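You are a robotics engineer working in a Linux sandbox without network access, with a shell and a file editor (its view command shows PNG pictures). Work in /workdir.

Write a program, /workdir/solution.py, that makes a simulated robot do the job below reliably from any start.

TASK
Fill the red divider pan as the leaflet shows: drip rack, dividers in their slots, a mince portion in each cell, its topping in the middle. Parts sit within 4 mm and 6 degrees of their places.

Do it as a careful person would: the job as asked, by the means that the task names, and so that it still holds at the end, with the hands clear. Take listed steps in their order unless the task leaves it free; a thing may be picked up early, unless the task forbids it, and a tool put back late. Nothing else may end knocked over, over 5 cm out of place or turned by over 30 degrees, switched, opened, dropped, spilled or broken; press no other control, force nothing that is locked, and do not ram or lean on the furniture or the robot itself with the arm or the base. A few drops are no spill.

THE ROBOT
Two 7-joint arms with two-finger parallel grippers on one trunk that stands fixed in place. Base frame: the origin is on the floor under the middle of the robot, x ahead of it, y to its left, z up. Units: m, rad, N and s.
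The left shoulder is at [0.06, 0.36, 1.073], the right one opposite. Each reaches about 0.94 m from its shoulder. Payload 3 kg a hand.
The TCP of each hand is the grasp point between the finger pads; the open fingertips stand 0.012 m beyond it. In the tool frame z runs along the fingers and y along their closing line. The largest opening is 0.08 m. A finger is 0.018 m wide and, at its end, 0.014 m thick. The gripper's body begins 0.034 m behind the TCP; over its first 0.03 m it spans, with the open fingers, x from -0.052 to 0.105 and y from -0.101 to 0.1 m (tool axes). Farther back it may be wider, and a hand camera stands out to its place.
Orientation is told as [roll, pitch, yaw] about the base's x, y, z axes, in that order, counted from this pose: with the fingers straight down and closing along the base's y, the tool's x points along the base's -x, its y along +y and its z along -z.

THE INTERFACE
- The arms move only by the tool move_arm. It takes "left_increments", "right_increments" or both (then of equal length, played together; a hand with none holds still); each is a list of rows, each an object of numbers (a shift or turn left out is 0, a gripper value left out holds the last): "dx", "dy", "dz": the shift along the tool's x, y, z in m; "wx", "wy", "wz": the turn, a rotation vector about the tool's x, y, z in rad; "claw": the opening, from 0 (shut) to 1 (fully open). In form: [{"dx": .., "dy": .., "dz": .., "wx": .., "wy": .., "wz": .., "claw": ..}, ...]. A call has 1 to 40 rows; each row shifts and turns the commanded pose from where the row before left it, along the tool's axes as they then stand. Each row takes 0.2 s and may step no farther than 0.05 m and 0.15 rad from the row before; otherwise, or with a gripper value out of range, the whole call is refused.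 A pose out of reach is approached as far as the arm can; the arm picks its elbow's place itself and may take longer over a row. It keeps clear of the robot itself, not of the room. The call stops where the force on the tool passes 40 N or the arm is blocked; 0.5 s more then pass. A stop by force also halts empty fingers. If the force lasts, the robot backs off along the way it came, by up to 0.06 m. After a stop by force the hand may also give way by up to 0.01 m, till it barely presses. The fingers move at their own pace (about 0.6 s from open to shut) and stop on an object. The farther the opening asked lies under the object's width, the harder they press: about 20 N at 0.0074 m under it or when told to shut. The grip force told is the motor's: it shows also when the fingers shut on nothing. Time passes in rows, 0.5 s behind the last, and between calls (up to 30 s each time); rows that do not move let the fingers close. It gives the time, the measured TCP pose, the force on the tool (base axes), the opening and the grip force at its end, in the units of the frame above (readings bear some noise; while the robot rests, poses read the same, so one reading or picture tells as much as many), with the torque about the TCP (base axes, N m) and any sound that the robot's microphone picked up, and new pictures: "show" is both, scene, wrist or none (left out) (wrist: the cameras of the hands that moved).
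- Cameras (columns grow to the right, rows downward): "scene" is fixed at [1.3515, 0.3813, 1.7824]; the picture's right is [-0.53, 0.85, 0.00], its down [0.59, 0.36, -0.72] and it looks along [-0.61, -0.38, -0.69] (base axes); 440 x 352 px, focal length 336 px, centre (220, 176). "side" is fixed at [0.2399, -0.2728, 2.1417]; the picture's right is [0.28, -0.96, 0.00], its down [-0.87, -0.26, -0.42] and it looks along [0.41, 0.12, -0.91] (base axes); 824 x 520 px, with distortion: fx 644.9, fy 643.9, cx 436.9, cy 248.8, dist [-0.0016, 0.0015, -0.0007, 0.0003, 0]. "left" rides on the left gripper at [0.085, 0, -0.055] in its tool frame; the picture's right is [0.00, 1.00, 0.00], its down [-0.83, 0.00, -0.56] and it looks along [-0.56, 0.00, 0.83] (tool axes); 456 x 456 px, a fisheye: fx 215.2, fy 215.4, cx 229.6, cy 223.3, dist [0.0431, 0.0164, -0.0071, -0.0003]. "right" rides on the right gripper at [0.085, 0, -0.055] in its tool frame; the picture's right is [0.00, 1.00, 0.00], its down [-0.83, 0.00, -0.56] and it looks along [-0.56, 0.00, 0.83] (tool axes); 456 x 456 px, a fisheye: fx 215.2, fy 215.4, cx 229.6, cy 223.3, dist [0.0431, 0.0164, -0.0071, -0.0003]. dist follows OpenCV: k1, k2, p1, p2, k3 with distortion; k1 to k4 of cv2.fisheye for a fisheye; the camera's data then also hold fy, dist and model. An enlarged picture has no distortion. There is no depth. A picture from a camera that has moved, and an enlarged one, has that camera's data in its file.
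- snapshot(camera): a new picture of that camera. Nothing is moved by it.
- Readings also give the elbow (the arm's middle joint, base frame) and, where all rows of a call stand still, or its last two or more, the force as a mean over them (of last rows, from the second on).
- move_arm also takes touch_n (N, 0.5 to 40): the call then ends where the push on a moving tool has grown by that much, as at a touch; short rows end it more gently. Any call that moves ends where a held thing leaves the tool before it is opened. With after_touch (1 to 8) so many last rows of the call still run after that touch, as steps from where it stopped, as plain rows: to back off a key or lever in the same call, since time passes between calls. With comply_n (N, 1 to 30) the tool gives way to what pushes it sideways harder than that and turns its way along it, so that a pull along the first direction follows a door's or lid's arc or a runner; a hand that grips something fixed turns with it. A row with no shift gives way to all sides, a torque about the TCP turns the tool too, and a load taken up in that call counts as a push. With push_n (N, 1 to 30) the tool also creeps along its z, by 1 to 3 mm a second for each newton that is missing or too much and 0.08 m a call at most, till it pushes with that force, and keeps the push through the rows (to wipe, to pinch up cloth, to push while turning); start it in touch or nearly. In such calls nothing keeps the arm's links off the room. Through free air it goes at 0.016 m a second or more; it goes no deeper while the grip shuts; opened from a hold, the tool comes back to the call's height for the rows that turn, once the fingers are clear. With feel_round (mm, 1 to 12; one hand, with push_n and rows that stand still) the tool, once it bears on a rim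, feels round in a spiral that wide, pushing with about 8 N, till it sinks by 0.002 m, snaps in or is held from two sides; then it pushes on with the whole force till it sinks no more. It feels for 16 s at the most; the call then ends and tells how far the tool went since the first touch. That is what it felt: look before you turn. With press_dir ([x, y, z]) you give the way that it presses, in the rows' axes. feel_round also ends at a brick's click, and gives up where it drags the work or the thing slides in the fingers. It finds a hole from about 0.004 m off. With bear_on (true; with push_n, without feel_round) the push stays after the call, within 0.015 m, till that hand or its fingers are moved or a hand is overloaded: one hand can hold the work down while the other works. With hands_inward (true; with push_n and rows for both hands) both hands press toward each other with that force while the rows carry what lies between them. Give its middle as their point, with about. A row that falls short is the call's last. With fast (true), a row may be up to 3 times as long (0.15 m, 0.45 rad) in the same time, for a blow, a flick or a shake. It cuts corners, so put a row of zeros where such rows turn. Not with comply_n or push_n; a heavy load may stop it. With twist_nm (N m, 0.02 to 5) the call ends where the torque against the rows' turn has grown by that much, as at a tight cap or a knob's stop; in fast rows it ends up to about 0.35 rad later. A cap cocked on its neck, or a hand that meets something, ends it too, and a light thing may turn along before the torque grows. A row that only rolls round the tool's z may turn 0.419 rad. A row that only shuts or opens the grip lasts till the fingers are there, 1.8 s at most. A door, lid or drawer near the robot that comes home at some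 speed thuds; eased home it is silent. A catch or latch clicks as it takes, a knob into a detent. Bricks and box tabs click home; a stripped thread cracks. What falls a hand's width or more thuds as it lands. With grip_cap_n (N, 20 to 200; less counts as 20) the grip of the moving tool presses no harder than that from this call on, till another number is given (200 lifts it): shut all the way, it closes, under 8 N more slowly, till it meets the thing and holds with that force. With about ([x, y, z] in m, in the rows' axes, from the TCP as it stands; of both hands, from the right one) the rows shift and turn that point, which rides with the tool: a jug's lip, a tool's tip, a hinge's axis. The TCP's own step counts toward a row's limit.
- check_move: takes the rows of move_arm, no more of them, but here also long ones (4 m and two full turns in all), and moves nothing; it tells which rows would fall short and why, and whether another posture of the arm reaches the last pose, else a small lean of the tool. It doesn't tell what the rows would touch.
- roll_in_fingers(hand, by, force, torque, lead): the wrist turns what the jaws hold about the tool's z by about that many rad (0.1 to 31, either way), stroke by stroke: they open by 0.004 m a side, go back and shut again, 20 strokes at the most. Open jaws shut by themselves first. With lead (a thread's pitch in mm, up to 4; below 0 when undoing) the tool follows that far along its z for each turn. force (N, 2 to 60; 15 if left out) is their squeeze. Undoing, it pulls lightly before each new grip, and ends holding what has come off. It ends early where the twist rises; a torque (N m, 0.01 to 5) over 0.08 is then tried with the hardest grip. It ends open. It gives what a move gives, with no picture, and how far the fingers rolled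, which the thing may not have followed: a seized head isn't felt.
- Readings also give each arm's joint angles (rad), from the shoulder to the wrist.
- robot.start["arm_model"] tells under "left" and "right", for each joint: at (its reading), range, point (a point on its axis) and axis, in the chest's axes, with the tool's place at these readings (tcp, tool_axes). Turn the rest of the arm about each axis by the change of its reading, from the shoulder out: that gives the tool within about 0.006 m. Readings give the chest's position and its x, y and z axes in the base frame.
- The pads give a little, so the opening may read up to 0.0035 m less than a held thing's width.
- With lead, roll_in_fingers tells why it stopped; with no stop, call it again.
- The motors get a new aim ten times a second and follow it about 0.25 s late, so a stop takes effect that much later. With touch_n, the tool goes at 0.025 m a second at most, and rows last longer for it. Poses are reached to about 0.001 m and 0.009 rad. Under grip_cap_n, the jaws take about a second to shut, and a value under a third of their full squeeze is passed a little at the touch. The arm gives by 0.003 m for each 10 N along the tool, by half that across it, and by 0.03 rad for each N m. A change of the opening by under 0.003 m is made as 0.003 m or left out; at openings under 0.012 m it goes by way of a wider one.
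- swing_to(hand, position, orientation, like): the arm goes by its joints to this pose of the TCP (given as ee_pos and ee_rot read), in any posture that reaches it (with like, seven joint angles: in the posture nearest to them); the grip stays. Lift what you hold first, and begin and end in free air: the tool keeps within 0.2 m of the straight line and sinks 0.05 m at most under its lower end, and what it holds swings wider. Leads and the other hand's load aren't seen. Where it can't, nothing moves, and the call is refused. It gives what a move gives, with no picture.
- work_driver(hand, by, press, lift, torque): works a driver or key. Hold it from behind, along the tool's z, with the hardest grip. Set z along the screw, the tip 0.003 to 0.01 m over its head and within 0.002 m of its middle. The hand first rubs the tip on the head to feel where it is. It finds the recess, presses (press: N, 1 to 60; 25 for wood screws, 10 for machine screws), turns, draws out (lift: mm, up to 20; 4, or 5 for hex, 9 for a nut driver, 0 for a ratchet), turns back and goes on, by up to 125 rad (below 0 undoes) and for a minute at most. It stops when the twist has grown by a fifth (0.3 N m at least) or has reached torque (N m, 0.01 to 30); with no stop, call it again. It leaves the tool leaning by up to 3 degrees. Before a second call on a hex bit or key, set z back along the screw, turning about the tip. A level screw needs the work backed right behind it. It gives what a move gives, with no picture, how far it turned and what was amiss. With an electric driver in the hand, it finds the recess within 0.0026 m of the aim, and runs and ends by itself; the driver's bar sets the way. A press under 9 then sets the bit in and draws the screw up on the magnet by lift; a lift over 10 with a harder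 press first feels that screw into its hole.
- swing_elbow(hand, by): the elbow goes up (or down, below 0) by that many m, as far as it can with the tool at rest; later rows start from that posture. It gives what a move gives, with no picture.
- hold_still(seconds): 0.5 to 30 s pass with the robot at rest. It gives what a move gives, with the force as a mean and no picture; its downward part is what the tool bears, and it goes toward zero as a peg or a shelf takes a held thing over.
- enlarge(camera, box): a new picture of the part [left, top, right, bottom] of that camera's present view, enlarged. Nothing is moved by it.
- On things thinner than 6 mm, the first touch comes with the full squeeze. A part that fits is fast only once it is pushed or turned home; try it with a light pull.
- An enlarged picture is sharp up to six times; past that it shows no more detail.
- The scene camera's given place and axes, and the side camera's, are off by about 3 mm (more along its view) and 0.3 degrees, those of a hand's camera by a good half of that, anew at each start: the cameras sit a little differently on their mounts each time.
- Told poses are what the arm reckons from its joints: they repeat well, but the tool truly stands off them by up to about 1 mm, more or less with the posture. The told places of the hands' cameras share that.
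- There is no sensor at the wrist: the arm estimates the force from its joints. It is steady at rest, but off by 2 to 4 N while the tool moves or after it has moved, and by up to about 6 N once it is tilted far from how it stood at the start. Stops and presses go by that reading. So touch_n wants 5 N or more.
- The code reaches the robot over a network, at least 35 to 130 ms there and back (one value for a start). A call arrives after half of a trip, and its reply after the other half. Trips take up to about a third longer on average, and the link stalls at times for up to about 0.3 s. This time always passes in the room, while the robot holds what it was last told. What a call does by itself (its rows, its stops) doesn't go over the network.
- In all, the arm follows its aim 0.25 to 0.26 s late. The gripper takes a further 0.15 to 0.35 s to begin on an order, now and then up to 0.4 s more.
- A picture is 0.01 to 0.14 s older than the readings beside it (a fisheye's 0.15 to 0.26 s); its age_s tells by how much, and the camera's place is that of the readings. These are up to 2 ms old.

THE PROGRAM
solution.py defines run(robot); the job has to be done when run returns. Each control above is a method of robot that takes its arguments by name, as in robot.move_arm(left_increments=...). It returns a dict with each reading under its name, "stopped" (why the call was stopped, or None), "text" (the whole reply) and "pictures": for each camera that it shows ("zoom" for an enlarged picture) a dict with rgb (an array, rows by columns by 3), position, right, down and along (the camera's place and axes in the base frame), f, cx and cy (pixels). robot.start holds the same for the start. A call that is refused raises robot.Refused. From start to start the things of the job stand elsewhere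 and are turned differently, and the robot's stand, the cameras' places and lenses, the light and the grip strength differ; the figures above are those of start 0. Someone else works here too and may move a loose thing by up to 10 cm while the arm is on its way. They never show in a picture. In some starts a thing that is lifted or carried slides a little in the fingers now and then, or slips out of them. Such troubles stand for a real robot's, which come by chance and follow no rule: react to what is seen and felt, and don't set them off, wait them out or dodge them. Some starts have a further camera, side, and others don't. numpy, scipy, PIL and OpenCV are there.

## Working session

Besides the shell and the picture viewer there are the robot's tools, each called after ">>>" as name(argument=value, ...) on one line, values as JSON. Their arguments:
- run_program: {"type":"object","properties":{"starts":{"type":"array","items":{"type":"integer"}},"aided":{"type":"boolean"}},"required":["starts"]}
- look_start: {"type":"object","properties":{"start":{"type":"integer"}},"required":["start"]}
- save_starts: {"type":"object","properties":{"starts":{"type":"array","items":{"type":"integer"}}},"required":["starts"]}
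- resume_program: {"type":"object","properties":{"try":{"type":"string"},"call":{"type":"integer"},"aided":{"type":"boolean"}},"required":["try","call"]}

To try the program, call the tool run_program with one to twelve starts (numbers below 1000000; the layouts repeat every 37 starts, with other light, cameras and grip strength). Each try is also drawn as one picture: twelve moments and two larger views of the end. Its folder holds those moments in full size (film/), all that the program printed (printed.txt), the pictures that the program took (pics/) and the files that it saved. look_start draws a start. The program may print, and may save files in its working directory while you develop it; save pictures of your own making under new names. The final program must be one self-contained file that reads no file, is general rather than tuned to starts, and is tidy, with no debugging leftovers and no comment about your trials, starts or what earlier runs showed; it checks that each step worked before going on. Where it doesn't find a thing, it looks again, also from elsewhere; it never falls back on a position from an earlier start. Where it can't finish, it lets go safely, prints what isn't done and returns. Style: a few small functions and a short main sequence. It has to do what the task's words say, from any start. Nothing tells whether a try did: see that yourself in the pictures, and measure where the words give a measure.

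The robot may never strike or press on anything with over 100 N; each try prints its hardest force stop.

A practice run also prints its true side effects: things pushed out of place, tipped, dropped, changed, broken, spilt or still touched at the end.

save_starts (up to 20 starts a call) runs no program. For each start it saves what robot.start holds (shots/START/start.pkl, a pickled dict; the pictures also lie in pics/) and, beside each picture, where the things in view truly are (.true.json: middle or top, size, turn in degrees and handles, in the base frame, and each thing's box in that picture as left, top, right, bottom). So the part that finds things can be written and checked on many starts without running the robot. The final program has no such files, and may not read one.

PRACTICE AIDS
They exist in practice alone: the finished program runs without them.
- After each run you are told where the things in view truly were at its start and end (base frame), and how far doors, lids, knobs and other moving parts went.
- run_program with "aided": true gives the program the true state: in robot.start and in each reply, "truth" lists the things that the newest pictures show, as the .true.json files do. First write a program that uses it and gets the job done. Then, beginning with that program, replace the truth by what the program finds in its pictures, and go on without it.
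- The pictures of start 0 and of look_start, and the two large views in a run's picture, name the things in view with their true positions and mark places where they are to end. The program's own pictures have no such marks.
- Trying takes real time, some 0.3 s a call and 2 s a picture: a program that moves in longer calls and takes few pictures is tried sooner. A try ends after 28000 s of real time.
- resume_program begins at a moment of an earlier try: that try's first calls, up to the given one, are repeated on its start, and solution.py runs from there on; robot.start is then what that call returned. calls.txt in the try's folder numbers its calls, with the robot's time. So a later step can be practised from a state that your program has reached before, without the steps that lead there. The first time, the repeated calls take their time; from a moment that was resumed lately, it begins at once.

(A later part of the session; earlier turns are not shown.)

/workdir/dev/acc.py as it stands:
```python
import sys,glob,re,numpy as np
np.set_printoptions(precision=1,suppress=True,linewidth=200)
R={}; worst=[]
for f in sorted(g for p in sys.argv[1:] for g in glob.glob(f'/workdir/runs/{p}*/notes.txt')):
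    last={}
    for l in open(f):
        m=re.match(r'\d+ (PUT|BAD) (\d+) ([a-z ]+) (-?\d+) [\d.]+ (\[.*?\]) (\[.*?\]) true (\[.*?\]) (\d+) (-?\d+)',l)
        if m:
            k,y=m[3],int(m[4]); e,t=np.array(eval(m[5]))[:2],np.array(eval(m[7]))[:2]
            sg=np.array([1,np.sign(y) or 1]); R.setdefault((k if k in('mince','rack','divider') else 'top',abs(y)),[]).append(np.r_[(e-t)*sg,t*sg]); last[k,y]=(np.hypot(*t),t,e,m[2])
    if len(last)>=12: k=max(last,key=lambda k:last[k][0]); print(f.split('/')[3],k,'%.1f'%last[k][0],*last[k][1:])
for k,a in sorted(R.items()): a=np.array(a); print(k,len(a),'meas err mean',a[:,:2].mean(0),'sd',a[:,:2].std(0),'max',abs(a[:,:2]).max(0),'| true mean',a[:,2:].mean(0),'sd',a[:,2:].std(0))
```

>>> run_program(starts=[49,50,55,56,57,59,60,61,62,63,64,65], aided=true)

```text
start 49: the program ran to its end; ended at 634 s after 280 calls; force stops 0; side effects: none; picture: runs/021_start49/film.png
truly, at the start (base frame, m): red divider pan middle [0.64, 0.085, 0.953], turned -90.0 degrees; drip rack middle [0.693, 0.412, 0.961], turned 72.0 degrees; pan divider middle [0.573, 0.415, 0.946], turned -90.0 degrees; pan divider middle [0.573, 0.28, 0.946], turned -90.0 degrees; pan divider middle [0.53, 0.35, 0.946], turned -90.0 degrees; mince portion middle [0.665, -0.102, 0.943], turned -88.0 degrees; onion slice middle [0.507, 0.046, 0.927], turned 42.0 degrees; mince portion middle [0.665, -0.178, 0.943], turned -93.0 degrees; green pepper ring middle [0.567, -0.128, 0.927], turned -156.0 degrees; mince portion middle [0.717, -0.267, 0.943], turned 148.0 degrees; boiled egg slice middle [0.5, -0.324, 0.925], turned 36.0 degrees; mince portion middle [0.611, -0.326, 0.943], turned -94.0 degrees; orange pepper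 ring middle [0.542, -0.199, 0.927], turned 168.0 degrees; long yellow board middle [0.615, 0.06, 0.922], turned -90.0 degrees; bamboo lid middle [0.868, 0.402, 1.014], turned -85.0 degrees; white pot middle [0.864, 0.403, 0.955], turned -90.0 degrees
truly, at the end (base frame, m): red divider pan middle [0.64, 0.085, 0.953], turned -90.0 degrees; drip rack middle [0.641, 0.085, 0.968], turned 90.0 degrees; pan divider middle [0.639, 0.03, 0.959], turned 0.0 degrees; pan divider middle [0.641, 0.139, 0.959], turned 0.0 degrees; pan divider middle [0.639, 0.085, 0.959], turned 0.0 degrees; mince portion middle [0.638, 0.003, 0.956], turned -90.0 degrees; onion slice middle [0.64, 0.166, 0.982], turned -17.0 degrees; mince portion middle [0.64, 0.165, 0.956], turned 91.0 degrees; green pepper ring middle [0.641, 0.111, 0.982], turned -142.0 degrees; mince portion middle [0.639, 0.111, 0.956], turned 91.0 degrees; boiled egg slice middle [0.639, 0.058, 0.982], turned 95.0 degrees; mince portion middle [0.638, 0.056, 0.956], turned -90.0 degrees; orange pepper ring middle [0.641, 0.002, 0.982], turned -161.0 degrees; trivet middle [0.575, -0.53, 0.919], turned -85.0 degrees
truly, parts that move: oven door turns from 0 (shut) to 88 (open) degrees: 0 at the start, 0 to 0 on the way, 0 at the end; top drawer slides from 0 (shut) to 475 (open) mm: 0 at the start, 0 to 0 on the way, 0 at the end

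start 50: the program ran to its end; ended at 591 s after 269 calls; force stops 0; side effects: none; picture: runs/021_start50/film.png
truly, at the start (base frame, m): red divider pan middle [0.779, 0.246, 0.953], turned -90.0 degrees; drip rack middle [0.806, 0.521, 0.964], turned -90.0 degrees; pan divider middle [0.714, 0.577, 0.946], turned -90.0 degrees; pan divider middle [0.713, 0.442, 0.946], turned -90.0 degrees; pan divider middle [0.671, 0.512, 0.946], turned -90.0 degrees; mince portion middle [0.804, 0.059, 0.943], turned -88.0 degrees; onion slice middle [0.693, -0.007, 0.927], turned 166.0 degrees; mince portion middle [0.803, -0.017, 0.943], turned -93.0 degrees; green pepper ring middle [0.66, 0.176, 0.927], turned 24.0 degrees; mince portion middle [0.803, -0.093, 0.943], turned -89.0 degrees; boiled egg slice middle [0.694, -0.15, 0.927], turned -180.0 degrees; mince portion middle [0.803, -0.169, 0.943], turned -91.0 degrees; orange pepper ring middle [0.691, 0.287, 0.927], turned -179.0 degrees
truly, at the end (base frame, m): red divider pan middle [0.779, 0.246, 0.953], turned -90.0 degrees; drip rack middle [0.78, 0.247, 0.968], turned -90.0 degrees; pan divider middle [0.778, 0.191, 0.959], turned 0.0 degrees; pan divider middle [0.779, 0.301, 0.959], turned 0.0 degrees; pan divider middle [0.779, 0.246, 0.959], turned 0.0 degrees; mince portion middle [0.778, 0.165, 0.956], turned -89.0 degrees; onion slice middle [0.78, 0.328, 0.982], turned 152.0 degrees; mince portion middle [0.779, 0.327, 0.956], turned -90.0 degrees; green pepper ring middle [0.779, 0.273, 0.982], turned -94.0 degrees; mince portion middle [0.778, 0.273, 0.956], turned -91.0 degrees; boiled egg slice middle [0.779, 0.217, 0.982], turned -75.0 degrees; mince portion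 middle [0.778, 0.219, 0.956], turned -89.0 degrees; orange pepper ring middle [0.778, 0.163, 0.982], turned 90.0 degrees; trivet middle [0.725, -0.38, 0.919], turned -85.0 degrees

start 55: the program ran to its end; ended at 565 s after 249 calls; force stops 0; side effects: none; picture: runs/021_start55/film.png
truly, at the start (base frame, m): red divider pan middle [0.74, 0.235, 0.953], turned -90.0 degrees; drip rack middle [0.751, 0.514, 0.964], turned -92.0 degrees; pan divider middle [0.673, 0.565, 0.946], turned -90.0 degrees; pan divider middle [0.673, 0.43, 0.946], turned -90.0 degrees; pan divider middle [0.63, 0.5, 0.946], turned -90.0 degrees; mince portion middle [0.765, 0.048, 0.943], turned -88.0 degrees; onion slice middle [0.655, -0.073, 0.927], turned -21.0 degrees; mince portion middle [0.765, -0.028, 0.943], turned -93.0 degrees; green pepper ring middle [0.663, -0.008, 0.927], turned -168.0 degrees; mince portion middle [0.765, -0.104, 0.943], turned -89.0 degrees; boiled egg slice middle [0.679, -0.225, 0.922], turned -42.0 degrees; mince portion middle [0.765, -0.18, 0.943], turned -91.0 degrees; orange pepper ring middle [0.599, 0.286, 0.925], turned -92.0 degrees; trivet middle [0.675, -0.38, 0.919], turned -85.0 degrees; meatloaf leaflet middle [0.952, -0.392, 1.043], turned -97.0 degrees; long yellow board middle [0.715, 0.21, 0.922], turned -90.0 degrees
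truly, at the end (base frame, m): red divider pan middle [0.74, 0.235, 0.953], turned -90.0 degrees; drip rack middle [0.741, 0.236, 0.968], turned -90.0 degrees; pan divider middle [0.741, 0.181, 0.959], turned 0.0 degrees; pan divider middle [0.74, 0.29, 0.959], turned 0.0 degrees; pan divider middle [0.74, 0.235, 0.959], turned 0.0 degrees; mince portion middle [0.739, 0.155, 0.956], turned -89.0 degrees; onion slice middle [0.74, 0.317, 0.982], turned -35.0 degrees; mince portion middle [0.739, 0.316, 0.956], turned -89.0 degrees; green pepper ring middle [0.74, 0.263, 0.982], turned 178.0 degrees; mince portion middle [0.738, 0.261, 0.956], turned -91.0 degrees; boiled egg slice middle [0.739, 0.207, 0.982], turned 93.0 degrees; mince portion middle [0.738, 0.208, 0.956], turned -91.0 degrees; orange pepper ring middle [0.74, 0.151, 0.982], turned 15.0 degrees; trivet middle [0.675, -0.38, 0.919], turned -85.0 degrees; long yellow board middle [0.715, 0.21, 0.922], turned -90.0 degrees
truly, parts that move: top drawer slides from 0 (shut) to 475 (open) mm: 0 at the start, 0 to 0 on the way, 0 at the end

start 56: the program ran to its end; ended at 642 s after 297 calls; force stops 0; side effects: none; picture: runs/021_start56/film.png
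truly, at the start (base frame, m): red divider pan middle [0.735, 0.226, 0.953], turned -89.0 degrees; drip rack middle [0.756, 0.501, 0.964], turned -89.0 degrees; pan divider middle [0.664, 0.555, 0.946], turned -89.0 degrees; pan divider middle [0.665, 0.42, 0.946], turned -89.0 degrees; pan divider middle [0.622, 0.489, 0.946], turned -89.0 degrees; mince portion middle [0.762, 0.039, 0.943], turned -87.0 degrees; onion slice middle [0.637, -0.149, 0.927], turned 150.0 degrees; mince portion middle [0.763, -0.037, 0.943], turned -92.0 degrees; green pepper ring middle [0.62, 0.027, 0.927], turned -14.0 degrees; mince portion middle [0.763, -0.113, 0.943], turned -88.0 degrees; boiled egg slice middle [0.594, -0.224, 0.923], turned -43.0 degrees; mince portion middle [0.764, -0.189, 0.943], turned -90.0 degrees; orange pepper ring middle [0.628, 0.192, 0.927], turned 55.0 degrees; long yellow board middle [0.71, 0.2, 0.922], turned -89.0 degrees
truly, at the end (base frame, m): red divider pan middle [0.737, 0.226, 0.953], turned -89.0 degrees; drip rack middle [0.737, 0.226, 0.968], turned -88.0 degrees; pan divider middle [0.739, 0.171, 0.959], turned 1.0 degrees; pan divider middle [0.736, 0.28, 0.959], turned 1.0 degrees; pan divider middle [0.738, 0.225, 0.959], turned 1.0 degrees; mince portion middle [0.737, 0.145, 0.956], turned -89.0 degrees; onion slice middle [0.735, 0.31, 0.982], turned 150.0 degrees; mince portion middle [0.734, 0.307, 0.956], turned -87.0 degrees; green pepper ring middle [0.736, 0.254, 0.982], turned -27.0 degrees; mince portion middle [0.736, 0.197, 0.956], turned -89.0 degrees; boiled egg slice middle [0.738, 0.198, 0.982], turned 18.0 degrees; mince portion middle [0.735, 0.252, 0.956], turned 90.0 degrees; orange pepper ring middle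 [0.738, 0.144, 0.982], turned -18.0 degrees; trivet middle [0.675, -0.43, 0.919], turned -85.0 degrees; long yellow board middle [0.71, 0.2, 0.922], turned -89.0 degrees
truly, parts that move: top drawer slides from 0 (shut) to 475 (open) mm: 0 at the start, 0 to 0 on the way, 0 at the end

start 57: the program ran to its end; ended at 947 s after 351 calls; force stops 0; side effects: none; picture: runs/021_start57/film.png
truly, at the start (base frame, m): red divider pan middle [0.74, 0.085, 0.953], turned -90.0 degrees; drip rack middle [0.765, 0.36, 0.964], turned -90.0 degrees; pan divider middle [0.673, 0.415, 0.946], turned -90.0 degrees; pan divider middle [0.673, 0.28, 0.946], turned -90.0 degrees; pan divider middle [0.63, 0.35, 0.946], turned -90.0 degrees; mince portion middle [0.672, -0.113, 0.943], turned 170.0 degrees; onion slice middle [0.626, 0.041, 0.927], turned 29.0 degrees; mince portion middle [0.668, -0.294, 0.943], turned 6.0 degrees; green pepper ring middle [0.594, 0.163, 0.923], turned -164.0 degrees; mince portion middle [0.765, -0.254, 0.943], turned -89.0 degrees; boiled egg slice middle [0.597, -0.208, 0.924], turned 177.0 degrees; mince portion middle [0.781, -0.146, 0.943], turned 93.0 degrees; orange pepper ring middle [0.592, -0.317, 0.923], turned -115.0 degrees; long yellow board middle [0.715, 0.06, 0.922], turned -90.0 degrees; trivet middle [0.675, -0.53, 0.919], turned -85.0 degrees; bamboo lid middle [0.968, 0.402, 1.014], turned -85.0 degrees
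truly, at the end (base frame, m): red divider pan middle [0.745, 0.165, 0.953], turned -94.0 degrees; drip rack middle [0.745, 0.165, 0.968], turned 86.0 degrees; pan divider middle [0.742, 0.11, 0.959], turned -4.0 degrees; pan divider middle [0.749, 0.219, 0.959], turned -4.0 degrees; pan divider middle [0.746, 0.165, 0.959], turned -4.0 degrees; mince portion middle [0.749, 0.247, 0.956], turned -93.0 degrees; onion slice middle [0.626, 0.041, 0.927], turned 29.0 degrees; mince portion middle [0.743, 0.14, 0.998], turned 85.0 degrees; green pepper ring middle [0.593, 0.163, 0.923], turned -164.0 degrees; mince portion middle [0.746, 0.137, 0.956], turned -94.0 degrees; boiled egg slice middle [0.596, -0.208, 0.924], turned 177.0 degrees; mince portion middle [0.747, 0.192, 0.956], turned 86.0 degrees; orange pepper ring middle [0.591, -0.317, 0.922], turned -114.0 degrees; trivet middle [0.675, -0.53, 0.919], turned -85.0 degrees
Not done: the mince at -28 mm along the pan isn't at its place
Not done: the mince at -82 mm along the pan isn't at its place
Not done: the onion at +82 mm along the pan isn't at its place
Not done: the green pepper at +28 mm along the pan isn't at its place
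Not done: the egg at -28 mm along the pan isn't at its place
Not done: the orange pepper at -82 mm along the pan isn't at its place

start 59: the program ran to its end; ended at 636 s after 291 calls; force stops 0; side effects: none; picture: runs/021_start59/film.png
truly, at the start (base frame, m): red divider pan middle [0.733, 0.252, 0.953], turned -89.0 degrees; drip rack middle [0.755, 0.528, 0.964], turned -89.0 degrees; pan divider middle [0.662, 0.582, 0.946], turned -89.0 degrees; pan divider middle [0.664, 0.447, 0.946], turned -89.0 degrees; pan divider middle [0.62, 0.516, 0.946], turned -89.0 degrees; mince portion middle [0.76, 0.066, 0.943], turned -87.0 degrees; onion slice middle [0.589, -0.107, 0.923], turned -58.0 degrees; mince portion middle [0.761, -0.01, 0.943], turned -92.0 degrees; green pepper ring middle [0.595, -0.006, 0.925], turned -118.0 degrees; mince portion middle [0.762, -0.086, 0.943], turned -88.0 degrees; boiled egg slice middle [0.653, -0.197, 0.926], turned 111.0 degrees; mince portion middle [0.763, -0.162, 0.943], turned -90.0 degrees; orange pepper ring middle [0.608, 0.26, 0.927], turned -174.0 degrees; long yellow board middle [0.708, 0.227, 0.922], turned -89.0 degrees; trivet middle [0.675, -0.38, 0.919], turned -85.0 degrees
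truly, at the end (base frame, m): red divider pan middle [0.733, 0.253, 0.953], turned -89.0 degrees; drip rack middle [0.734, 0.254, 0.968], turned -89.0 degrees; pan divider middle [0.733, 0.199, 0.959], turned 1.0 degrees; pan divider middle [0.733, 0.307, 0.959], turned 1.0 degrees; pan divider middle [0.733, 0.253, 0.959], turned 1.0 degrees; mince portion middle [0.734, 0.171, 0.956], turned -88.0 degrees; onion slice middle [0.732, 0.335, 0.982], turned 19.0 degrees; mince portion middle [0.731, 0.335, 0.956], turned -89.0 degrees; green pepper ring middle [0.732, 0.28, 0.982], turned 166.0 degrees; mince portion middle [0.733, 0.281, 0.956], turned 90.0 degrees; boiled egg slice middle [0.733, 0.223, 0.982], turned 135.0 degrees; mince portion middle [0.732, 0.226, 0.956], turned -89.0 degrees; orange pepper ring middle [0.734, 0.169, 0.982], turned 117.0 degrees; trivet middle [0.675, -0.38, 0.919], turned -85.0 degrees; long yellow board middle [0.708, 0.227, 0.922], turned -89.0 degrees
truly, parts that move: top drawer slides from 0 (shut) to 475 (open) mm: 0 at the start, 0 to 0 on the way, 0 at the end

start 60: the program ran to its end; ended at 598 s after 250 calls; force stops 0; side effects: none; picture: runs/021_start60/film.png
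truly, at the start (base frame, m): red divider pan middle [0.74, 0.135, 0.953], turned -90.0 degrees; drip rack middle [0.786, 0.43, 0.964], turned 106.0 degrees; pan divider middle [0.673, 0.465, 0.946], turned -90.0 degrees; pan divider middle [0.673, 0.33, 0.946], turned -90.0 degrees; pan divider middle [0.63, 0.4, 0.946], turned -90.0 degrees; mince portion middle [0.645, -0.185, 0.943], turned 54.0 degrees; onion slice middle [0.618, 0.049, 0.927], turned -56.0 degrees; mince portion middle [0.765, -0.128, 0.943], turned -93.0 degrees; green pepper ring middle [0.64, 0.16, 0.927], turned -145.0 degrees; mince portion middle [0.765, -0.204, 0.943], turned -89.0 degrees; boiled egg slice middle [0.629, -0.269, 0.927], turned 102.0 degrees; mince portion middle [0.765, -0.28, 0.943], turned -91.0 degrees; orange pepper ring middle [0.626, -0.065, 0.927], turned -153.0 degrees; long yellow board middle [0.715, 0.11, 0.922], turned -90.0 degrees; trivet middle [0.675, -0.48, 0.919], turned -85.0 degrees; bamboo lid middle [0.968, 0.452, 1.014], turned -85.0 degrees
truly, at the end (base frame, m): red divider pan middle [0.741, 0.135, 0.953], turned -90.0 degrees; drip rack middle [0.742, 0.137, 0.968], turned 90.0 degrees; pan divider middle [0.742, 0.081, 0.959], turned 0.0 degrees; pan divider middle [0.741, 0.19, 0.959], turned 0.0 degrees; pan divider middle [0.742, 0.135, 0.959], turned 0.0 degrees; mince portion middle [0.739, 0.217, 0.956], turned 91.0 degrees; onion slice middle [0.74, 0.217, 0.982], turned -132.0 degrees; mince portion middle [0.739, 0.163, 0.956], turned -90.0 degrees; green pepper ring middle [0.74, 0.164, 0.982], turned -54.0 degrees; mince portion middle [0.741, 0.107, 0.956], turned -90.0 degrees; boiled egg slice middle [0.74, 0.107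, 0.982], turned -136.0 degrees; mince portion middle [0.739, 0.055, 0.956], turned -89.0 degrees; orange pepper ring middle [0.74, 0.054, 0.982], turned -166.0 degrees; trivet middle [0.675, -0.48, 0.919], turned -85.0 degrees
truly, parts that move: top drawer slides from 0 (shut) to 475 (open) mm: 0 at the start, 0 to 0 on the way, 0 at the end

start 61: the program ran to its end; ended at 714 s after 227 calls; force stops 0; side effects: none; picture: runs/021_start61/film.png
truly, at the start (base frame, m): red divider pan middle [0.79, 0.185, 0.953], turned -90.0 degrees; drip rack middle [0.815, 0.46, 0.964], turned -90.0 degrees; pan divider middle [0.723, 0.515, 0.946], turned -90.0 degrees; pan divider middle [0.723, 0.38, 0.946], turned -90.0 degrees; pan divider middle [0.68, 0.45, 0.946], turned -90.0 degrees; mince portion middle [0.815, -0.002, 0.943], turned -88.0 degrees; onion slice middle [0.825, -0.15, 0.927], turned 175.0 degrees; mince portion middle [0.815, -0.078, 0.943], turned -93.0 degrees; green pepper ring middle [0.671, -0.077, 0.927], turned 42.0 degrees; mince portion middle [0.688, -0.229, 0.943], turned 92.0 degrees; boiled egg slice middle [0.645, -0.158, 0.923], turned -99.0 degrees; mince portion middle [0.815, -0.23, 0.943], turned -91.0 degrees; orange pepper ring middle [0.664, 0.091, 0.927], turned 127.0 degrees; long yellow board middle [0.765, 0.16, 0.922], turned -90.0 degrees; trivet middle [0.725, -0.43, 0.919], turned -85.0 degrees
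truly, at the end (base frame, m): red divider pan middle [0.793, 0.184, 0.953], turned -89.0 degrees; drip rack middle [0.793, 0.183, 0.968], turned 92.0 degrees; pan divider middle [0.805, 0.127, 0.985], turned 3.0 degrees; pan divider middle [0.793, 0.238, 0.959], turned 1.0 degrees; pan divider middle [0.794, 0.184, 0.959], turned 1.0 degrees; mince portion middle [0.815, -0.002, 0.943], turned -88.0 degrees; onion slice middle [0.825, -0.15, 0.927], turned 175.0 degrees; mince portion middle [0.815, -0.078, 0.943], turned -93.0 degrees; green pepper ring middle [0.671, -0.077, 0.927], turned 42.0 degrees; mince portion middle [0.688, -0.229, 0.943], turned 92.0 degrees; boiled egg slice middle [0.645, -0.158, 0.923], turned -99.0 degrees; mince portion middle [0.815, -0.23, 0.943], turned -91.0 degrees; orange pepper ring middle [0.664, 0.091, 0.927], turned 127.0 degrees; trivet middle [0.725, -0.43, 0.919], turned -85.0 degrees
Not done: the divider at -54 mm along the pan isn't at its place
Not done: the mince at +82 mm along the pan isn't at its place
Not done: the mince at +28 mm along the pan isn't at its place
Not done: the mince at -28 mm along the pan isn't at its place
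Not done: the mince at -82 mm along the pan isn't at its place
Not done: the onion at +82 mm along the pan isn't at its place
Not done: the green pepper at +28 mm along the pan isn't at its place
Not done: the egg at -28 mm along the pan isn't at its place
Not done: the orange pepper at -82 mm along the pan isn't at its place

start 62: the program ran to its end; ended at 644 s after 227 calls; force stops 2, the hardest at 50 N; side effects: none; picture: runs/021_start62/film.png
truly, at the start (base frame, m): red divider pan middle [0.59, 0.085, 0.953], turned -90.0 degrees; drip rack middle [0.615, 0.36, 0.964], turned -90.0 degrees; pan divider middle [0.523, 0.415, 0.946], turned -90.0 degrees; pan divider middle [0.523, 0.28, 0.946], turned -90.0 degrees; pan divider middle [0.48, 0.35, 0.946], turned -90.0 degrees; mince portion middle [0.696, -0.054, 0.937], turned -176.0 degrees; onion slice middle [0.505, -0.254, 0.927], turned -90.0 degrees; mince portion middle [0.577, -0.107, 0.943], turned -130.0 degrees; green pepper ring middle [0.48, 0.059, 0.927], turned 34.0 degrees; mince portion middle [0.615, -0.254, 0.943], turned -89.0 degrees; boiled egg slice middle [0.47, -0.375, 0.922], turned 51.0 degrees; mince portion middle [0.615, -0.33, 0.943], turned -91.0 degrees; orange pepper ring middle [0.45, -0.191, 0.925], turned -122.0 degrees; long yellow board middle [0.565, 0.06, 0.922], turned -90.0 degrees; wooden spatula middle [0.84, -0.26, 0.916], turned -6.0 degrees; trivet middle [0.525, -0.53, 0.919], turned -85.0 degrees
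truly, at the end (base frame, m): red divider pan middle [0.588, 0.087, 0.953], turned -91.0 degrees; drip rack middle [0.589, 0.088, 0.968], turned -90.0 degrees; pan divider middle [0.585, 0.03, 1.006], turned -1.0 degrees; pan divider middle [0.589, 0.142, 0.959], turned -1.0 degrees; pan divider middle [0.589, 0.088, 0.959], turned -1.0 degrees; mince portion middle [0.696, -0.054, 0.937], turned -176.0 degrees; onion slice middle [0.505, -0.254, 0.927], turned -90.0 degrees; mince portion middle [0.577, -0.107, 0.943], turned -130.0 degrees; green pepper ring middle [0.48, 0.059, 0.927], turned 34.0 degrees; mince portion middle [0.615, -0.254, 0.943], turned -89.0 degrees; boiled egg slice middle [0.47, -0.375, 0.922], turned 51.0 degrees; mince portion middle [0.615, -0.33, 0.943], turned -91.0 degrees; orange pepper ring middle [0.45, -0.191, 0.925], turned -122.0 degrees; trivet middle [0.525, -0.53, 0.919], turned -85.0 degrees; meatloaf leaflet middle [0.741, -0.584, 1.043], turned -93.0 degrees; bamboo lid middle [0.818, 0.403, 1.014], turned -85.0 degrees
truly, parts that move: oven door turns from 0 (shut) to 88 (open) degrees: 0 at the start, 0 to 0 on the way, 0 at the end
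Not done: the divider at -54 mm along the pan isn't at its place
Not done: the mince at +82 mm along the pan isn't at its place
Not done: the mince at +28 mm along the pan isn't at its place
Not done: the mince at -28 mm along the pan isn't at its place
Not done: the mince at -82 mm along the pan isn't at its place
Not done: the onion at +82 mm along the pan isn't at its place
Not done: the green pepper at +28 mm along the pan isn't at its place
Not done: the egg at -28 mm along the pan isn't at its place
Not done: the orange pepper at -82 mm along the pan isn't at its place

start 63: the program ran to its end; ended at 694 s after 239 calls; force stops 0; side effects: none; picture: runs/021_start63/film.png
truly, at the start (base frame, m): red divider pan middle [0.776, 0.139, 0.953], turned -90.0 degrees; drip rack middle [0.802, 0.414, 0.964], turned -90.0 degrees; pan divider middle [0.71, 0.469, 0.946], turned -90.0 degrees; pan divider middle [0.71, 0.334, 0.946], turned -90.0 degrees; pan divider middle [0.667, 0.404, 0.946], turned -90.0 degrees; mince portion middle [0.801, -0.048, 0.943], turned -88.0 degrees; onion slice middle [0.666, -0.21, 0.927], turned 114.0 degrees; mince portion middle [0.801, -0.124, 0.943], turned -93.0 degrees; green pepper ring middle [0.671, 0.031, 0.927], turned -161.0 degrees; mince portion middle [0.801, -0.2, 0.943], turned -89.0 degrees; boiled egg slice middle [0.657, -0.098, 0.927], turned -145.0 degrees; mince portion middle [0.743, -0.317, 0.941], turned 49.0 degrees; orange pepper ring middle [0.644, 0.14, 0.927], turned -48.0 degrees; long yellow board middle [0.751, 0.114, 0.922], turned -90.0 degrees
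truly, at the end (base frame, m): red divider pan middle [0.783, 0.138, 0.953], turned -89.0 degrees; drip rack middle [0.782, 0.137, 0.968], turned 91.0 degrees; pan divider middle [0.796, 0.08, 0.985], turned 1.0 degrees; pan divider middle [0.783, 0.193, 0.959], turned 1.0 degrees; pan divider middle [0.784, 0.138, 0.959], turned 1.0 degrees; mince portion middle [0.801, -0.048, 0.943], turned -88.0 degrees; onion slice middle [0.666, -0.21, 0.927], turned 114.0 degrees; mince portion middle [0.801, -0.124, 0.943], turned -93.0 degrees; green pepper ring middle [0.671, 0.031, 0.927], turned -161.0 degrees; mince portion middle [0.801, -0.2, 0.943], turned -89.0 degrees; boiled egg slice middle [0.657, -0.098, 0.927], turned -145.0 degrees; mince portion middle [0.743, -0.317, 0.941], turned 49.0 degrees; orange pepper ring middle [0.645, 0.14, 0.927], turned -48.0 degrees; trivet middle [0.725, -0.48, 0.919], turned -85.0 degrees
Not done: the divider at -54 mm along the pan isn't at its place
Not done: the mince at +82 mm along the pan isn't at its place
Not done: the mince at +28 mm along the pan isn't at its place
Not done: the mince at -28 mm along the pan isn't at its place
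Not done: the mince at -82 mm along the pan isn't at its place
Not done: the onion at +82 mm along the pan isn't at its place
Not done: the green pepper at +28 mm along the pan isn't at its place
Not done: the egg at -28 mm along the pan isn't at its place
Not done: the orange pepper at -82 mm along the pan isn't at its place

start 64: the program ran to its end; ended at 690 s after 327 calls; force stops 0; side effects: none; picture: runs/021_start64/film.png
truly, at the start (base frame, m): red divider pan middle [0.74, 0.235, 0.953], turned -90.0 degrees; drip rack middle [0.765, 0.51, 0.964], turned -90.0 degrees; pan divider middle [0.673, 0.565, 0.946], turned -90.0 degrees; pan divider middle [0.673, 0.43, 0.946], turned -90.0 degrees; pan divider middle [0.63, 0.5, 0.946], turned -90.0 degrees; mince portion middle [0.736, 0.022, 0.943], turned 173.0 degrees; onion slice middle [0.606, -0.113, 0.927], turned 142.0 degrees; mince portion middle [0.827, -0.078, 0.943], turned -111.0 degrees; green pepper ring middle [0.838, -0.154, 0.922], turned -24.0 degrees; mince portion middle [0.709, -0.104, 0.943], turned 98.0 degrees; boiled egg slice middle [0.624, -0.202, 0.927], turned 116.0 degrees; mince portion middle [0.711, -0.224, 0.94], turned 35.0 degrees; orange pepper ring middle [0.839, 0.048, 0.922], turned -149.0 degrees; long yellow board middle [0.715, 0.21, 0.922], turned -90.0 degrees; trivet middle [0.675, -0.38, 0.919], turned -85.0 degrees
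truly, at the end (base frame, m): red divider pan middle [0.75, 0.235, 0.953], turned -91.0 degrees; drip rack middle [0.75, 0.236, 0.968], turned -91.0 degrees; pan divider middle [0.749, 0.181, 0.959], turned -1.0 degrees; pan divider middle [0.75, 0.29, 0.959], turned -1.0 degrees; pan divider middle [0.751, 0.236, 0.959], turned -1.0 degrees; mince portion middle [0.751, 0.318, 0.956], turned -90.0 degrees; onion slice middle [0.752, 0.319, 0.982], turned 141.0 degrees; mince portion middle [0.749, 0.209, 0.956], turned -91.0 degrees; green pepper ring middle [0.75, 0.265, 0.982], turned 20.0 degrees; mince portion middle [0.749, 0.264, 0.956], turned -89.0 degrees; boiled egg slice middle [0.75, 0.209, 0.982], turned 84.0 degrees; mince portion middle [0.749, 0.155, 0.956], turned 91.0 degrees; orange pepper ring middle [0.749, 0.153, 0.982], turned 136.0 degrees; trivet middle [0.675, -0.38, 0.919], turned -85.0 degrees; long yellow board middle [0.715, 0.21, 0.922], turned -90.0 degrees
truly, parts that move: top drawer slides from 0 (shut) to 475 (open) mm: 0 at the start, 0 to 0 on the way, 0 at the end

start 65: the program ran to its end; ended at 613 s after 279 calls; force stops 0; side effects: none; picture: runs/021_start65/film.png
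truly, at the start (base frame, m): red divider pan middle [0.64, 0.035, 0.953], turned -90.0 degrees; drip rack middle [0.654, 0.422, 0.959], turned 89.0 degrees; pan divider middle [0.573, 0.365, 0.946], turned -90.0 degrees; pan divider middle [0.573, 0.23, 0.946], turned -90.0 degrees; pan divider middle [0.53, 0.3, 0.946], turned -90.0 degrees; mince portion middle [0.53, 0.056, 0.943], turned -168.0 degrees; onion slice middle [0.515, -0.109, 0.927], turned 76.0 degrees; mince portion middle [0.691, -0.236, 0.943], turned 82.0 degrees; green pepper ring middle [0.696, -0.164, 0.927], turned 160.0 degrees; mince portion middle [0.547, -0.374, 0.943], turned -70.0 degrees; boiled egg slice middle [0.492, -0.279, 0.923], turned -98.0 degrees; mince portion middle [0.576, -0.173, 0.943], turned -88.0 degrees; orange pepper ring middle [0.599, -0.252, 0.927], turned 0.0 degrees; bamboo lid middle [0.868, 0.353, 1.014], turned -85.0 degrees; trivet middle [0.575, -0.58, 0.919], turned -85.0 degrees; white pot middle [0.864, 0.353, 0.955], turned -90.0 degrees
truly, at the end (base frame, m): red divider pan middle [0.64, 0.035, 0.953], turned -90.0 degrees; drip rack middle [0.641, 0.036, 0.968], turned 91.0 degrees; pan divider middle [0.641, -0.019, 0.959], turned 0.0 degrees; pan divider middle [0.641, 0.09, 0.959], turned 0.0 degrees; pan divider middle [0.641, 0.035, 0.959], turned 0.0 degrees; mince portion middle [0.639, 0.008, 0.956], turned 89.0 degrees; onion slice middle [0.642, 0.118, 0.982], turned 90.0 degrees; mince portion middle [0.641, 0.063, 0.956], turned -90.0 degrees; green pepper ring middle [0.64, 0.063, 0.982], turned 116.0 degrees; mince portion middle [0.64, -0.046, 0.956], turned -91.0 degrees; boiled egg slice middle [0.639, 0.008, 0.982],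 turned -23.0 degrees; mince portion middle [0.639, 0.117, 0.956], turned 90.0 degrees; orange pepper ring middle [0.641, -0.047, 0.982], turned 30.0 degrees; trivet middle [0.575, -0.58, 0.919], turned -85.0 degrees
truly, parts that move: oven door turns from 0 (shut) to 88 (open) degrees: 0 at the start, 0 to 0 on the way, 0 at the end; top drawer slides from 0 (shut) to 475 (open) mm: 0 at the start, 0 to 0 on the way, 0 at the end; right base cupboard door turns from 0 (shut) to 108 (open) degrees: 0 at the start, 0 to 0 on the way, 0 at the end
```

```bash
cd /workdir; python dev/acc.py 021; tail -n 3 runs/021*/printed.txt | grep -B1 "[a-z]: " ; grep -c "LOST" runs/021*/notes.txt | tr '\n' ' ' | sed 's/runs.021_start//g; s/.notes.txt//g'
```

```text
021_start49 ('mince', 82) 2.7 [-1.  -2.5] [ 0.2 -1.5] 28
021_start50 ('mince', -82) 1.8 [-1.   1.5] [-0.1  1.4] 36
021_start55 ('mince', -82) 2.7 [-1.   2.5] [0.1 1.7] 34
021_start56 ('mince', 82) 2.6 [-2.6 -0.4] [-0.7 -0.1] 23
021_start59 ('egg', -28) 2.5 [-0.5 -2.5] [ 0.6 -2. ] 60
021_start60 ('mince', -82) 3.2 [-2.   2.5] [-1.5  1.2] 35
021_start64 ('green pepper', 28) 2.5 [-0.5  2.5] [0.7 1.8] 63
021_start65 ('onion', 82) 2.1 [2.  0.5] [1.3 1.2] 53
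('divider', 0) 12 meas err mean [-0.3  0.1] sd [0.7 0.6] max [1.4 1.2] | true mean [0.6 0.1] sd [0.6 0.6]
('divider', 54) 21 meas err mean [-0.  0.] sd [0.9 0.4] max [1.5 0.7] | true mean [0.3 0.1] sd [0.9 0.5]
('mince', 28) 28 meas err mean [0.8 0.2] sd [0.7 0.5] max [2.3 1.5] | true mean [-1.3 -0.7] sd [1.8 1.3]
('mince', 82) 30 meas err mean [0.8 0.4] sd [0.7 0.6] max [1.9 1.7] | true mean [-1.3 -1.4] sd [1.3 1.1]
('rack', 0) 12 meas err mean [0.2 0.4] sd [0.6 0.5] max [1.1 1. ] | true mean [ 0.4 -0.1] sd [0.6 0.6]
('top', 28) 33 meas err mean [0.4 0.1] sd [0.6 0.7] max [1.2 1.1] | true mean [-0.1  0.6] sd [1.5 1.7]
('top', 82) 25 meas err mean [0.5 0.6] sd [0.8 0.6] max [1.7 1.5] | true mean [0.2 0.2] sd [0.8 1.1]
==> runs/021_start57/printed.txt <==
Not done: the green pepper at +28 mm along the pan isn't at its place
Not done: the egg at -28 mm along the pan isn't at its place
Not done: the orange pepper at -82 mm along the pan isn't at its place
--
==> runs/021_start61/printed.txt <==
Not done: the green pepper at +28 mm along the pan isn't at its place
Not done: the egg at -28 mm along the pan isn't at its place
Not done: the orange pepper at -82 mm along the pan isn't at its place
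--
==> runs/021_start62/printed.txt <==
Not done: the green pepper at +28 mm along the pan isn't at its place
Not done: the egg at -28 mm along the pan isn't at its place
Not done: the orange pepper at -82 mm along the pan isn't at its place
--
==> runs/021_start63/printed.txt <==
Not done: the green pepper at +28 mm along the pan isn't at its place
Not done: the egg at -28 mm along the pan isn't at its place
Not done: the orange pepper at -82 mm along the pan isn't at its place
49:0 50:0 55:0 56:0 57:0 59:0 60:0 61:0 62:0 63:0 64:0 65:0 
```

```bash
cd /workdir; ls; wc -l src/*; ls runs | tail -20; cat runs/021_start61/notes.txt | head -80
```

```text
dev
out
pics
runs
shots
solution.py
src
start0
  115 src/a_geom.py
  132 src/b_arm.py
  243 src/c_vision.py
  197 src/d_plan.py
  373 src/e_job.py
 1060 total
019_start47
019_start48
019_start52
019_start54
019_start58
019_start68
020_start38
020_start46
021_start49
021_start50
021_start55
021_start56
021_start57
021_start59
021_start60
021_start61
021_start62
021_start63
021_start64
021_start65
21 SURVEY 5 missing []
50 pre 6 rack 0.89 err[1.3, -1.7, 0.6] tilt 0/0 yaw 0.0
54 pinch left 7.8 34.6 lean [0.0, 1.0, 0.0]
65 held 7 0.86 [-1.6, -1.4, -0.3] [-0.0, -0.0, 0.0] err[1.0, -0.4, 0.4] tilt 0/1 yaw 0.4
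65 pan True 0.69 [-1.17, 0.68] err[-0.5, -0.7, 0.0] tilt 0/0 yaw 0.5
82 PUT 8 rack 0 0.86 [0.7, -0.5, 0.1] [-0.0, 0.0, 0.0] true [0.0, -1.0, 0.0] 0 1
88 pre 9 divider 0.81 err[0.7, -0.6, 0.4] tilt 0/0 yaw 0.4
92 pinch left 1.7 34.1 lean [0.0, 0.0, -90.0]
99 held 10 None [-0.0, 0.0, 0.0] [0.0, 0.0, -0.0] err[-0.3, -1.3, -0.7] tilt 0/0 yaw -0.3
99 pan True 0.72 [1.66, -0.81] err[1.7, -1.7, 0.0] tilt 0/0 yaw 0.4
102 STOP  the force on the tool changed by  [789.8, 237.5, 1026.4] 1.7 34.5
116 PUT 11 divider 54 0.93 [0.5, 0.0, -0.2] [0.0, -0.0, 0.0] true [1.0, -0.5, 0.0] 0 0
122 pre 12 divider 0.71 err[0.9, -0.3, 0.6] tilt 0/0 yaw 0.5
126 pinch left 1.7 33.8 lean [-0.0, 0.0, -89.0]
134 held 13 None [0.0, 0.0, -0.0] [-0.0, 0.0, -0.0] err[-0.2, -1.3, -0.3] tilt 0/0 yaw -0.1
134 pan True 0.71 [0.69, -1.0] err[0.7, -1.7, 0.0] tilt 0/0 yaw -0.1
150 PUT 14 divider 0 0.93 [1.3, 0.4, 0.3] [0.0, -0.0, -0.0] true [1.0, 0.0, 0.0] 0 0
157 pre 15 divider 0.76 err[0.7, -0.4, 0.4] tilt 0/0 yaw 0.4
161 pinch left 1.7 34.3 lean [-10.0, -0.0, -90.0]
168 held 16 None [0.0, 0.0, -0.0] [0.0, -0.0, -0.0] err[-0.7, -2.0, -0.2] tilt 0/0 yaw 0.2
168 pan True 0.74 [1.83, -0.62] err[1.8, -1.8, 0.0] tilt 0/0 yaw -0.1
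171 STOP  the force on the tool changed by  [791.7, 128.1, 1030.0] 1.7 33.6
172 STOP  the force on the tool changed by  [791.9, 128.3, 1028.5] 1.7 34.0
173 STOP  the force on the tool changed by  [791.7, 128.4, 1028.0] 1.7 34.2
173 BLOCKED divider [-0.01, -0.35, 44.63]
176 held 17 None [-0.0, 0.0, 0.0] [0.0, -0.0, -0.0] err[-1.4, -1.1, -0.6] tilt 0/1 yaw -0.3
176 pan True 0.73 [1.15, -0.37] err[2.0, -2.1, 0.0] tilt 0/0 yaw -0.5
179 STOP  the force on the tool changed by  [792.8, 129.5, 1028.7] 1.7 34.0
180 STOP  the force on the tool changed by  [793.2, 129.7, 1028.2] 1.7 33.5
180 BLOCKED divider [-0.21, -0.17, 44.8]
183 held 18 None [0.0, -0.0, -0.0] [-0.0, -0.0, 0.0] err[-0.6, -1.6, -0.1] tilt 0/0 yaw 0.4
183 pan True 0.74 [0.96, 0.0] err[2.0, -1.1, 0.0] tilt 0/0 yaw -0.1
186 STOP  the force on the tool changed by  [793.7, 127.3, 1028.5] 1.7 34.1
187 STOP  the force on the tool changed by  [794.3, 127.1, 1027.6] 1.7 34.3
187 BLOCKED divider [-0.5, 0.22, 44.23]
190 held 19 None [0.0, 0.0, -0.0] [0.0, -0.0, -0.0] err[-0.8, -1.3, -0.5] tilt 0/2 yaw -0.1
190 pan True 0.73 [0.62, -0.71] err[1.6, -1.8, 0.0] tilt 0/0 yaw 0.2
193 STOP  the force on the tool changed by  [798.5, 127.8, 1029.9] 1.7 33.9
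194 STOP  the force on the tool changed by  [797.6, 127.8, 1028.3] 1.7 33.7
196 STOP  the force on the tool changed by  [798.2, 128.6, 1026.9] 1.7 34.1
197 STOP  the force on the tool changed by  [797.6, 127.5, 1026.0] 1.7 34.2
197 BLOCKED divider [-0.14, -0.22, 42.63]
200 held 20 None [-0.0, 0.0, 0.0] [0.0, -0.0, -0.0] err[-3.1, -2.0, -1.8] tilt 0/7 yaw 0.1
200 pan True 0.73 [0.47, 0.03] err[2.0, -1.8, 0.0] tilt 0/0 yaw 0.2
203 STOP  the force on the tool changed by  [794.1, 127.4, 1024.8] 1.7 34.3
204 STOP  the force on the tool changed by  [794.1, 127.5, 1023.7] 1.7 34.1
204 BLOCKED divider [-0.07, -0.17, 40.33]
207 held 21 None [-0.0, -0.0, -0.0] [0.0, 0.0, -0.0] err[-4.3, -1.8, -1.2] tilt 0/11 yaw 0.2
207 pan True 0.73 [-0.18, 0.22] err[1.9, -1.6, 0.0] tilt 0/0 yaw 0.2
210 STOP  the force on the tool changed by  [796.4, 130.6, 1021.7] 1.7 33.6
211 STOP  the force on the tool changed by  [796.6, 130.4, 1020.8] 1.7 33.9
211 BLOCKED divider [0.64, -0.54, 37.43]
214 held 22 None [-0.0, 0.0, -0.0] [0.0, 0.0, -0.0] err[-4.4, -1.7, -2.1] tilt 0/13 yaw 0.2
214 pan True 0.71 [-0.47, -0.05] err[1.4, -1.6, 0.0] tilt 0/0 yaw 0.3
218 STOP  the force on the tool changed by  [796.0, 124.1, 1020.0] 1.7 34.5
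219 STOP  the force on the tool changed by  [795.5, 124.2, 1020.1] 1.7 34.4
219 BLOCKED divider [-0.18, -0.69, 36.73]
231 BAD 23 divider -54 0.24 unseen true [11.0, -2.7, 26.0] 38 2
256 SURVEY 27 missing ['divider', 'divider', 'divider']
284 BAD 28 divider -54 0.29 unseen true [11.0, -2.7, 26.0] 38 2
310 SURVEY 32 missing ['divider', 'divider', 'divider']
339 BAD 33 divider -54 0.26 unseen true [11.0, -2.7, 26.0] 38 2
363 SURVEY 37 missing ['divider', 'divider', 'divider']
383 BAD 38 divider -54 0.27 unseen true [11.0, -2.7, 26.0] 38 2
409 SURVEY 42 missing ['divider', 'divider', 'divider']
430 BAD 43 divider -54 0.25 unseen true [11.0, -2.7, 26.0] 38 2
455 SURVEY 47 missing ['divider', 'divider', 'divider']
478 BAD 48 divider -54 0.22 unseen true [11.0, -2.7, 26.0] 38 2
503 SURVEY 52 missing ['divider', 'divider', 'divider']
523 BAD 53 divider -54 0.23 unseen true [11.0, -2.7, 26.0] 38 2
548 SURVEY 57 missing ['divider', 'divider', 'divider']
570 BAD 58 divider -54 0.26 unseen true [11.0, -2.7, 26.0] 38 2
595 SURVEY 62 missing ['divider', 'divider', 'divider']
616 BAD 63 divider -54 0.24 unseen true [11.0, -2.7, 26.0] 38 2
640 SURVEY 67 missing ['divider', 'divider', 'divider']
659 BAD 68 divider -54 0.25 unseen true [11.0, -2.7, 26.0] 38 2
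683 SURVEY 72 missing ['divider', 'divider', 'divider']
707 BAD 73 divider -54 0.24 unseen true [11.0, -2.7, 26.0] 38 2
714 cpu 135.69 221
```

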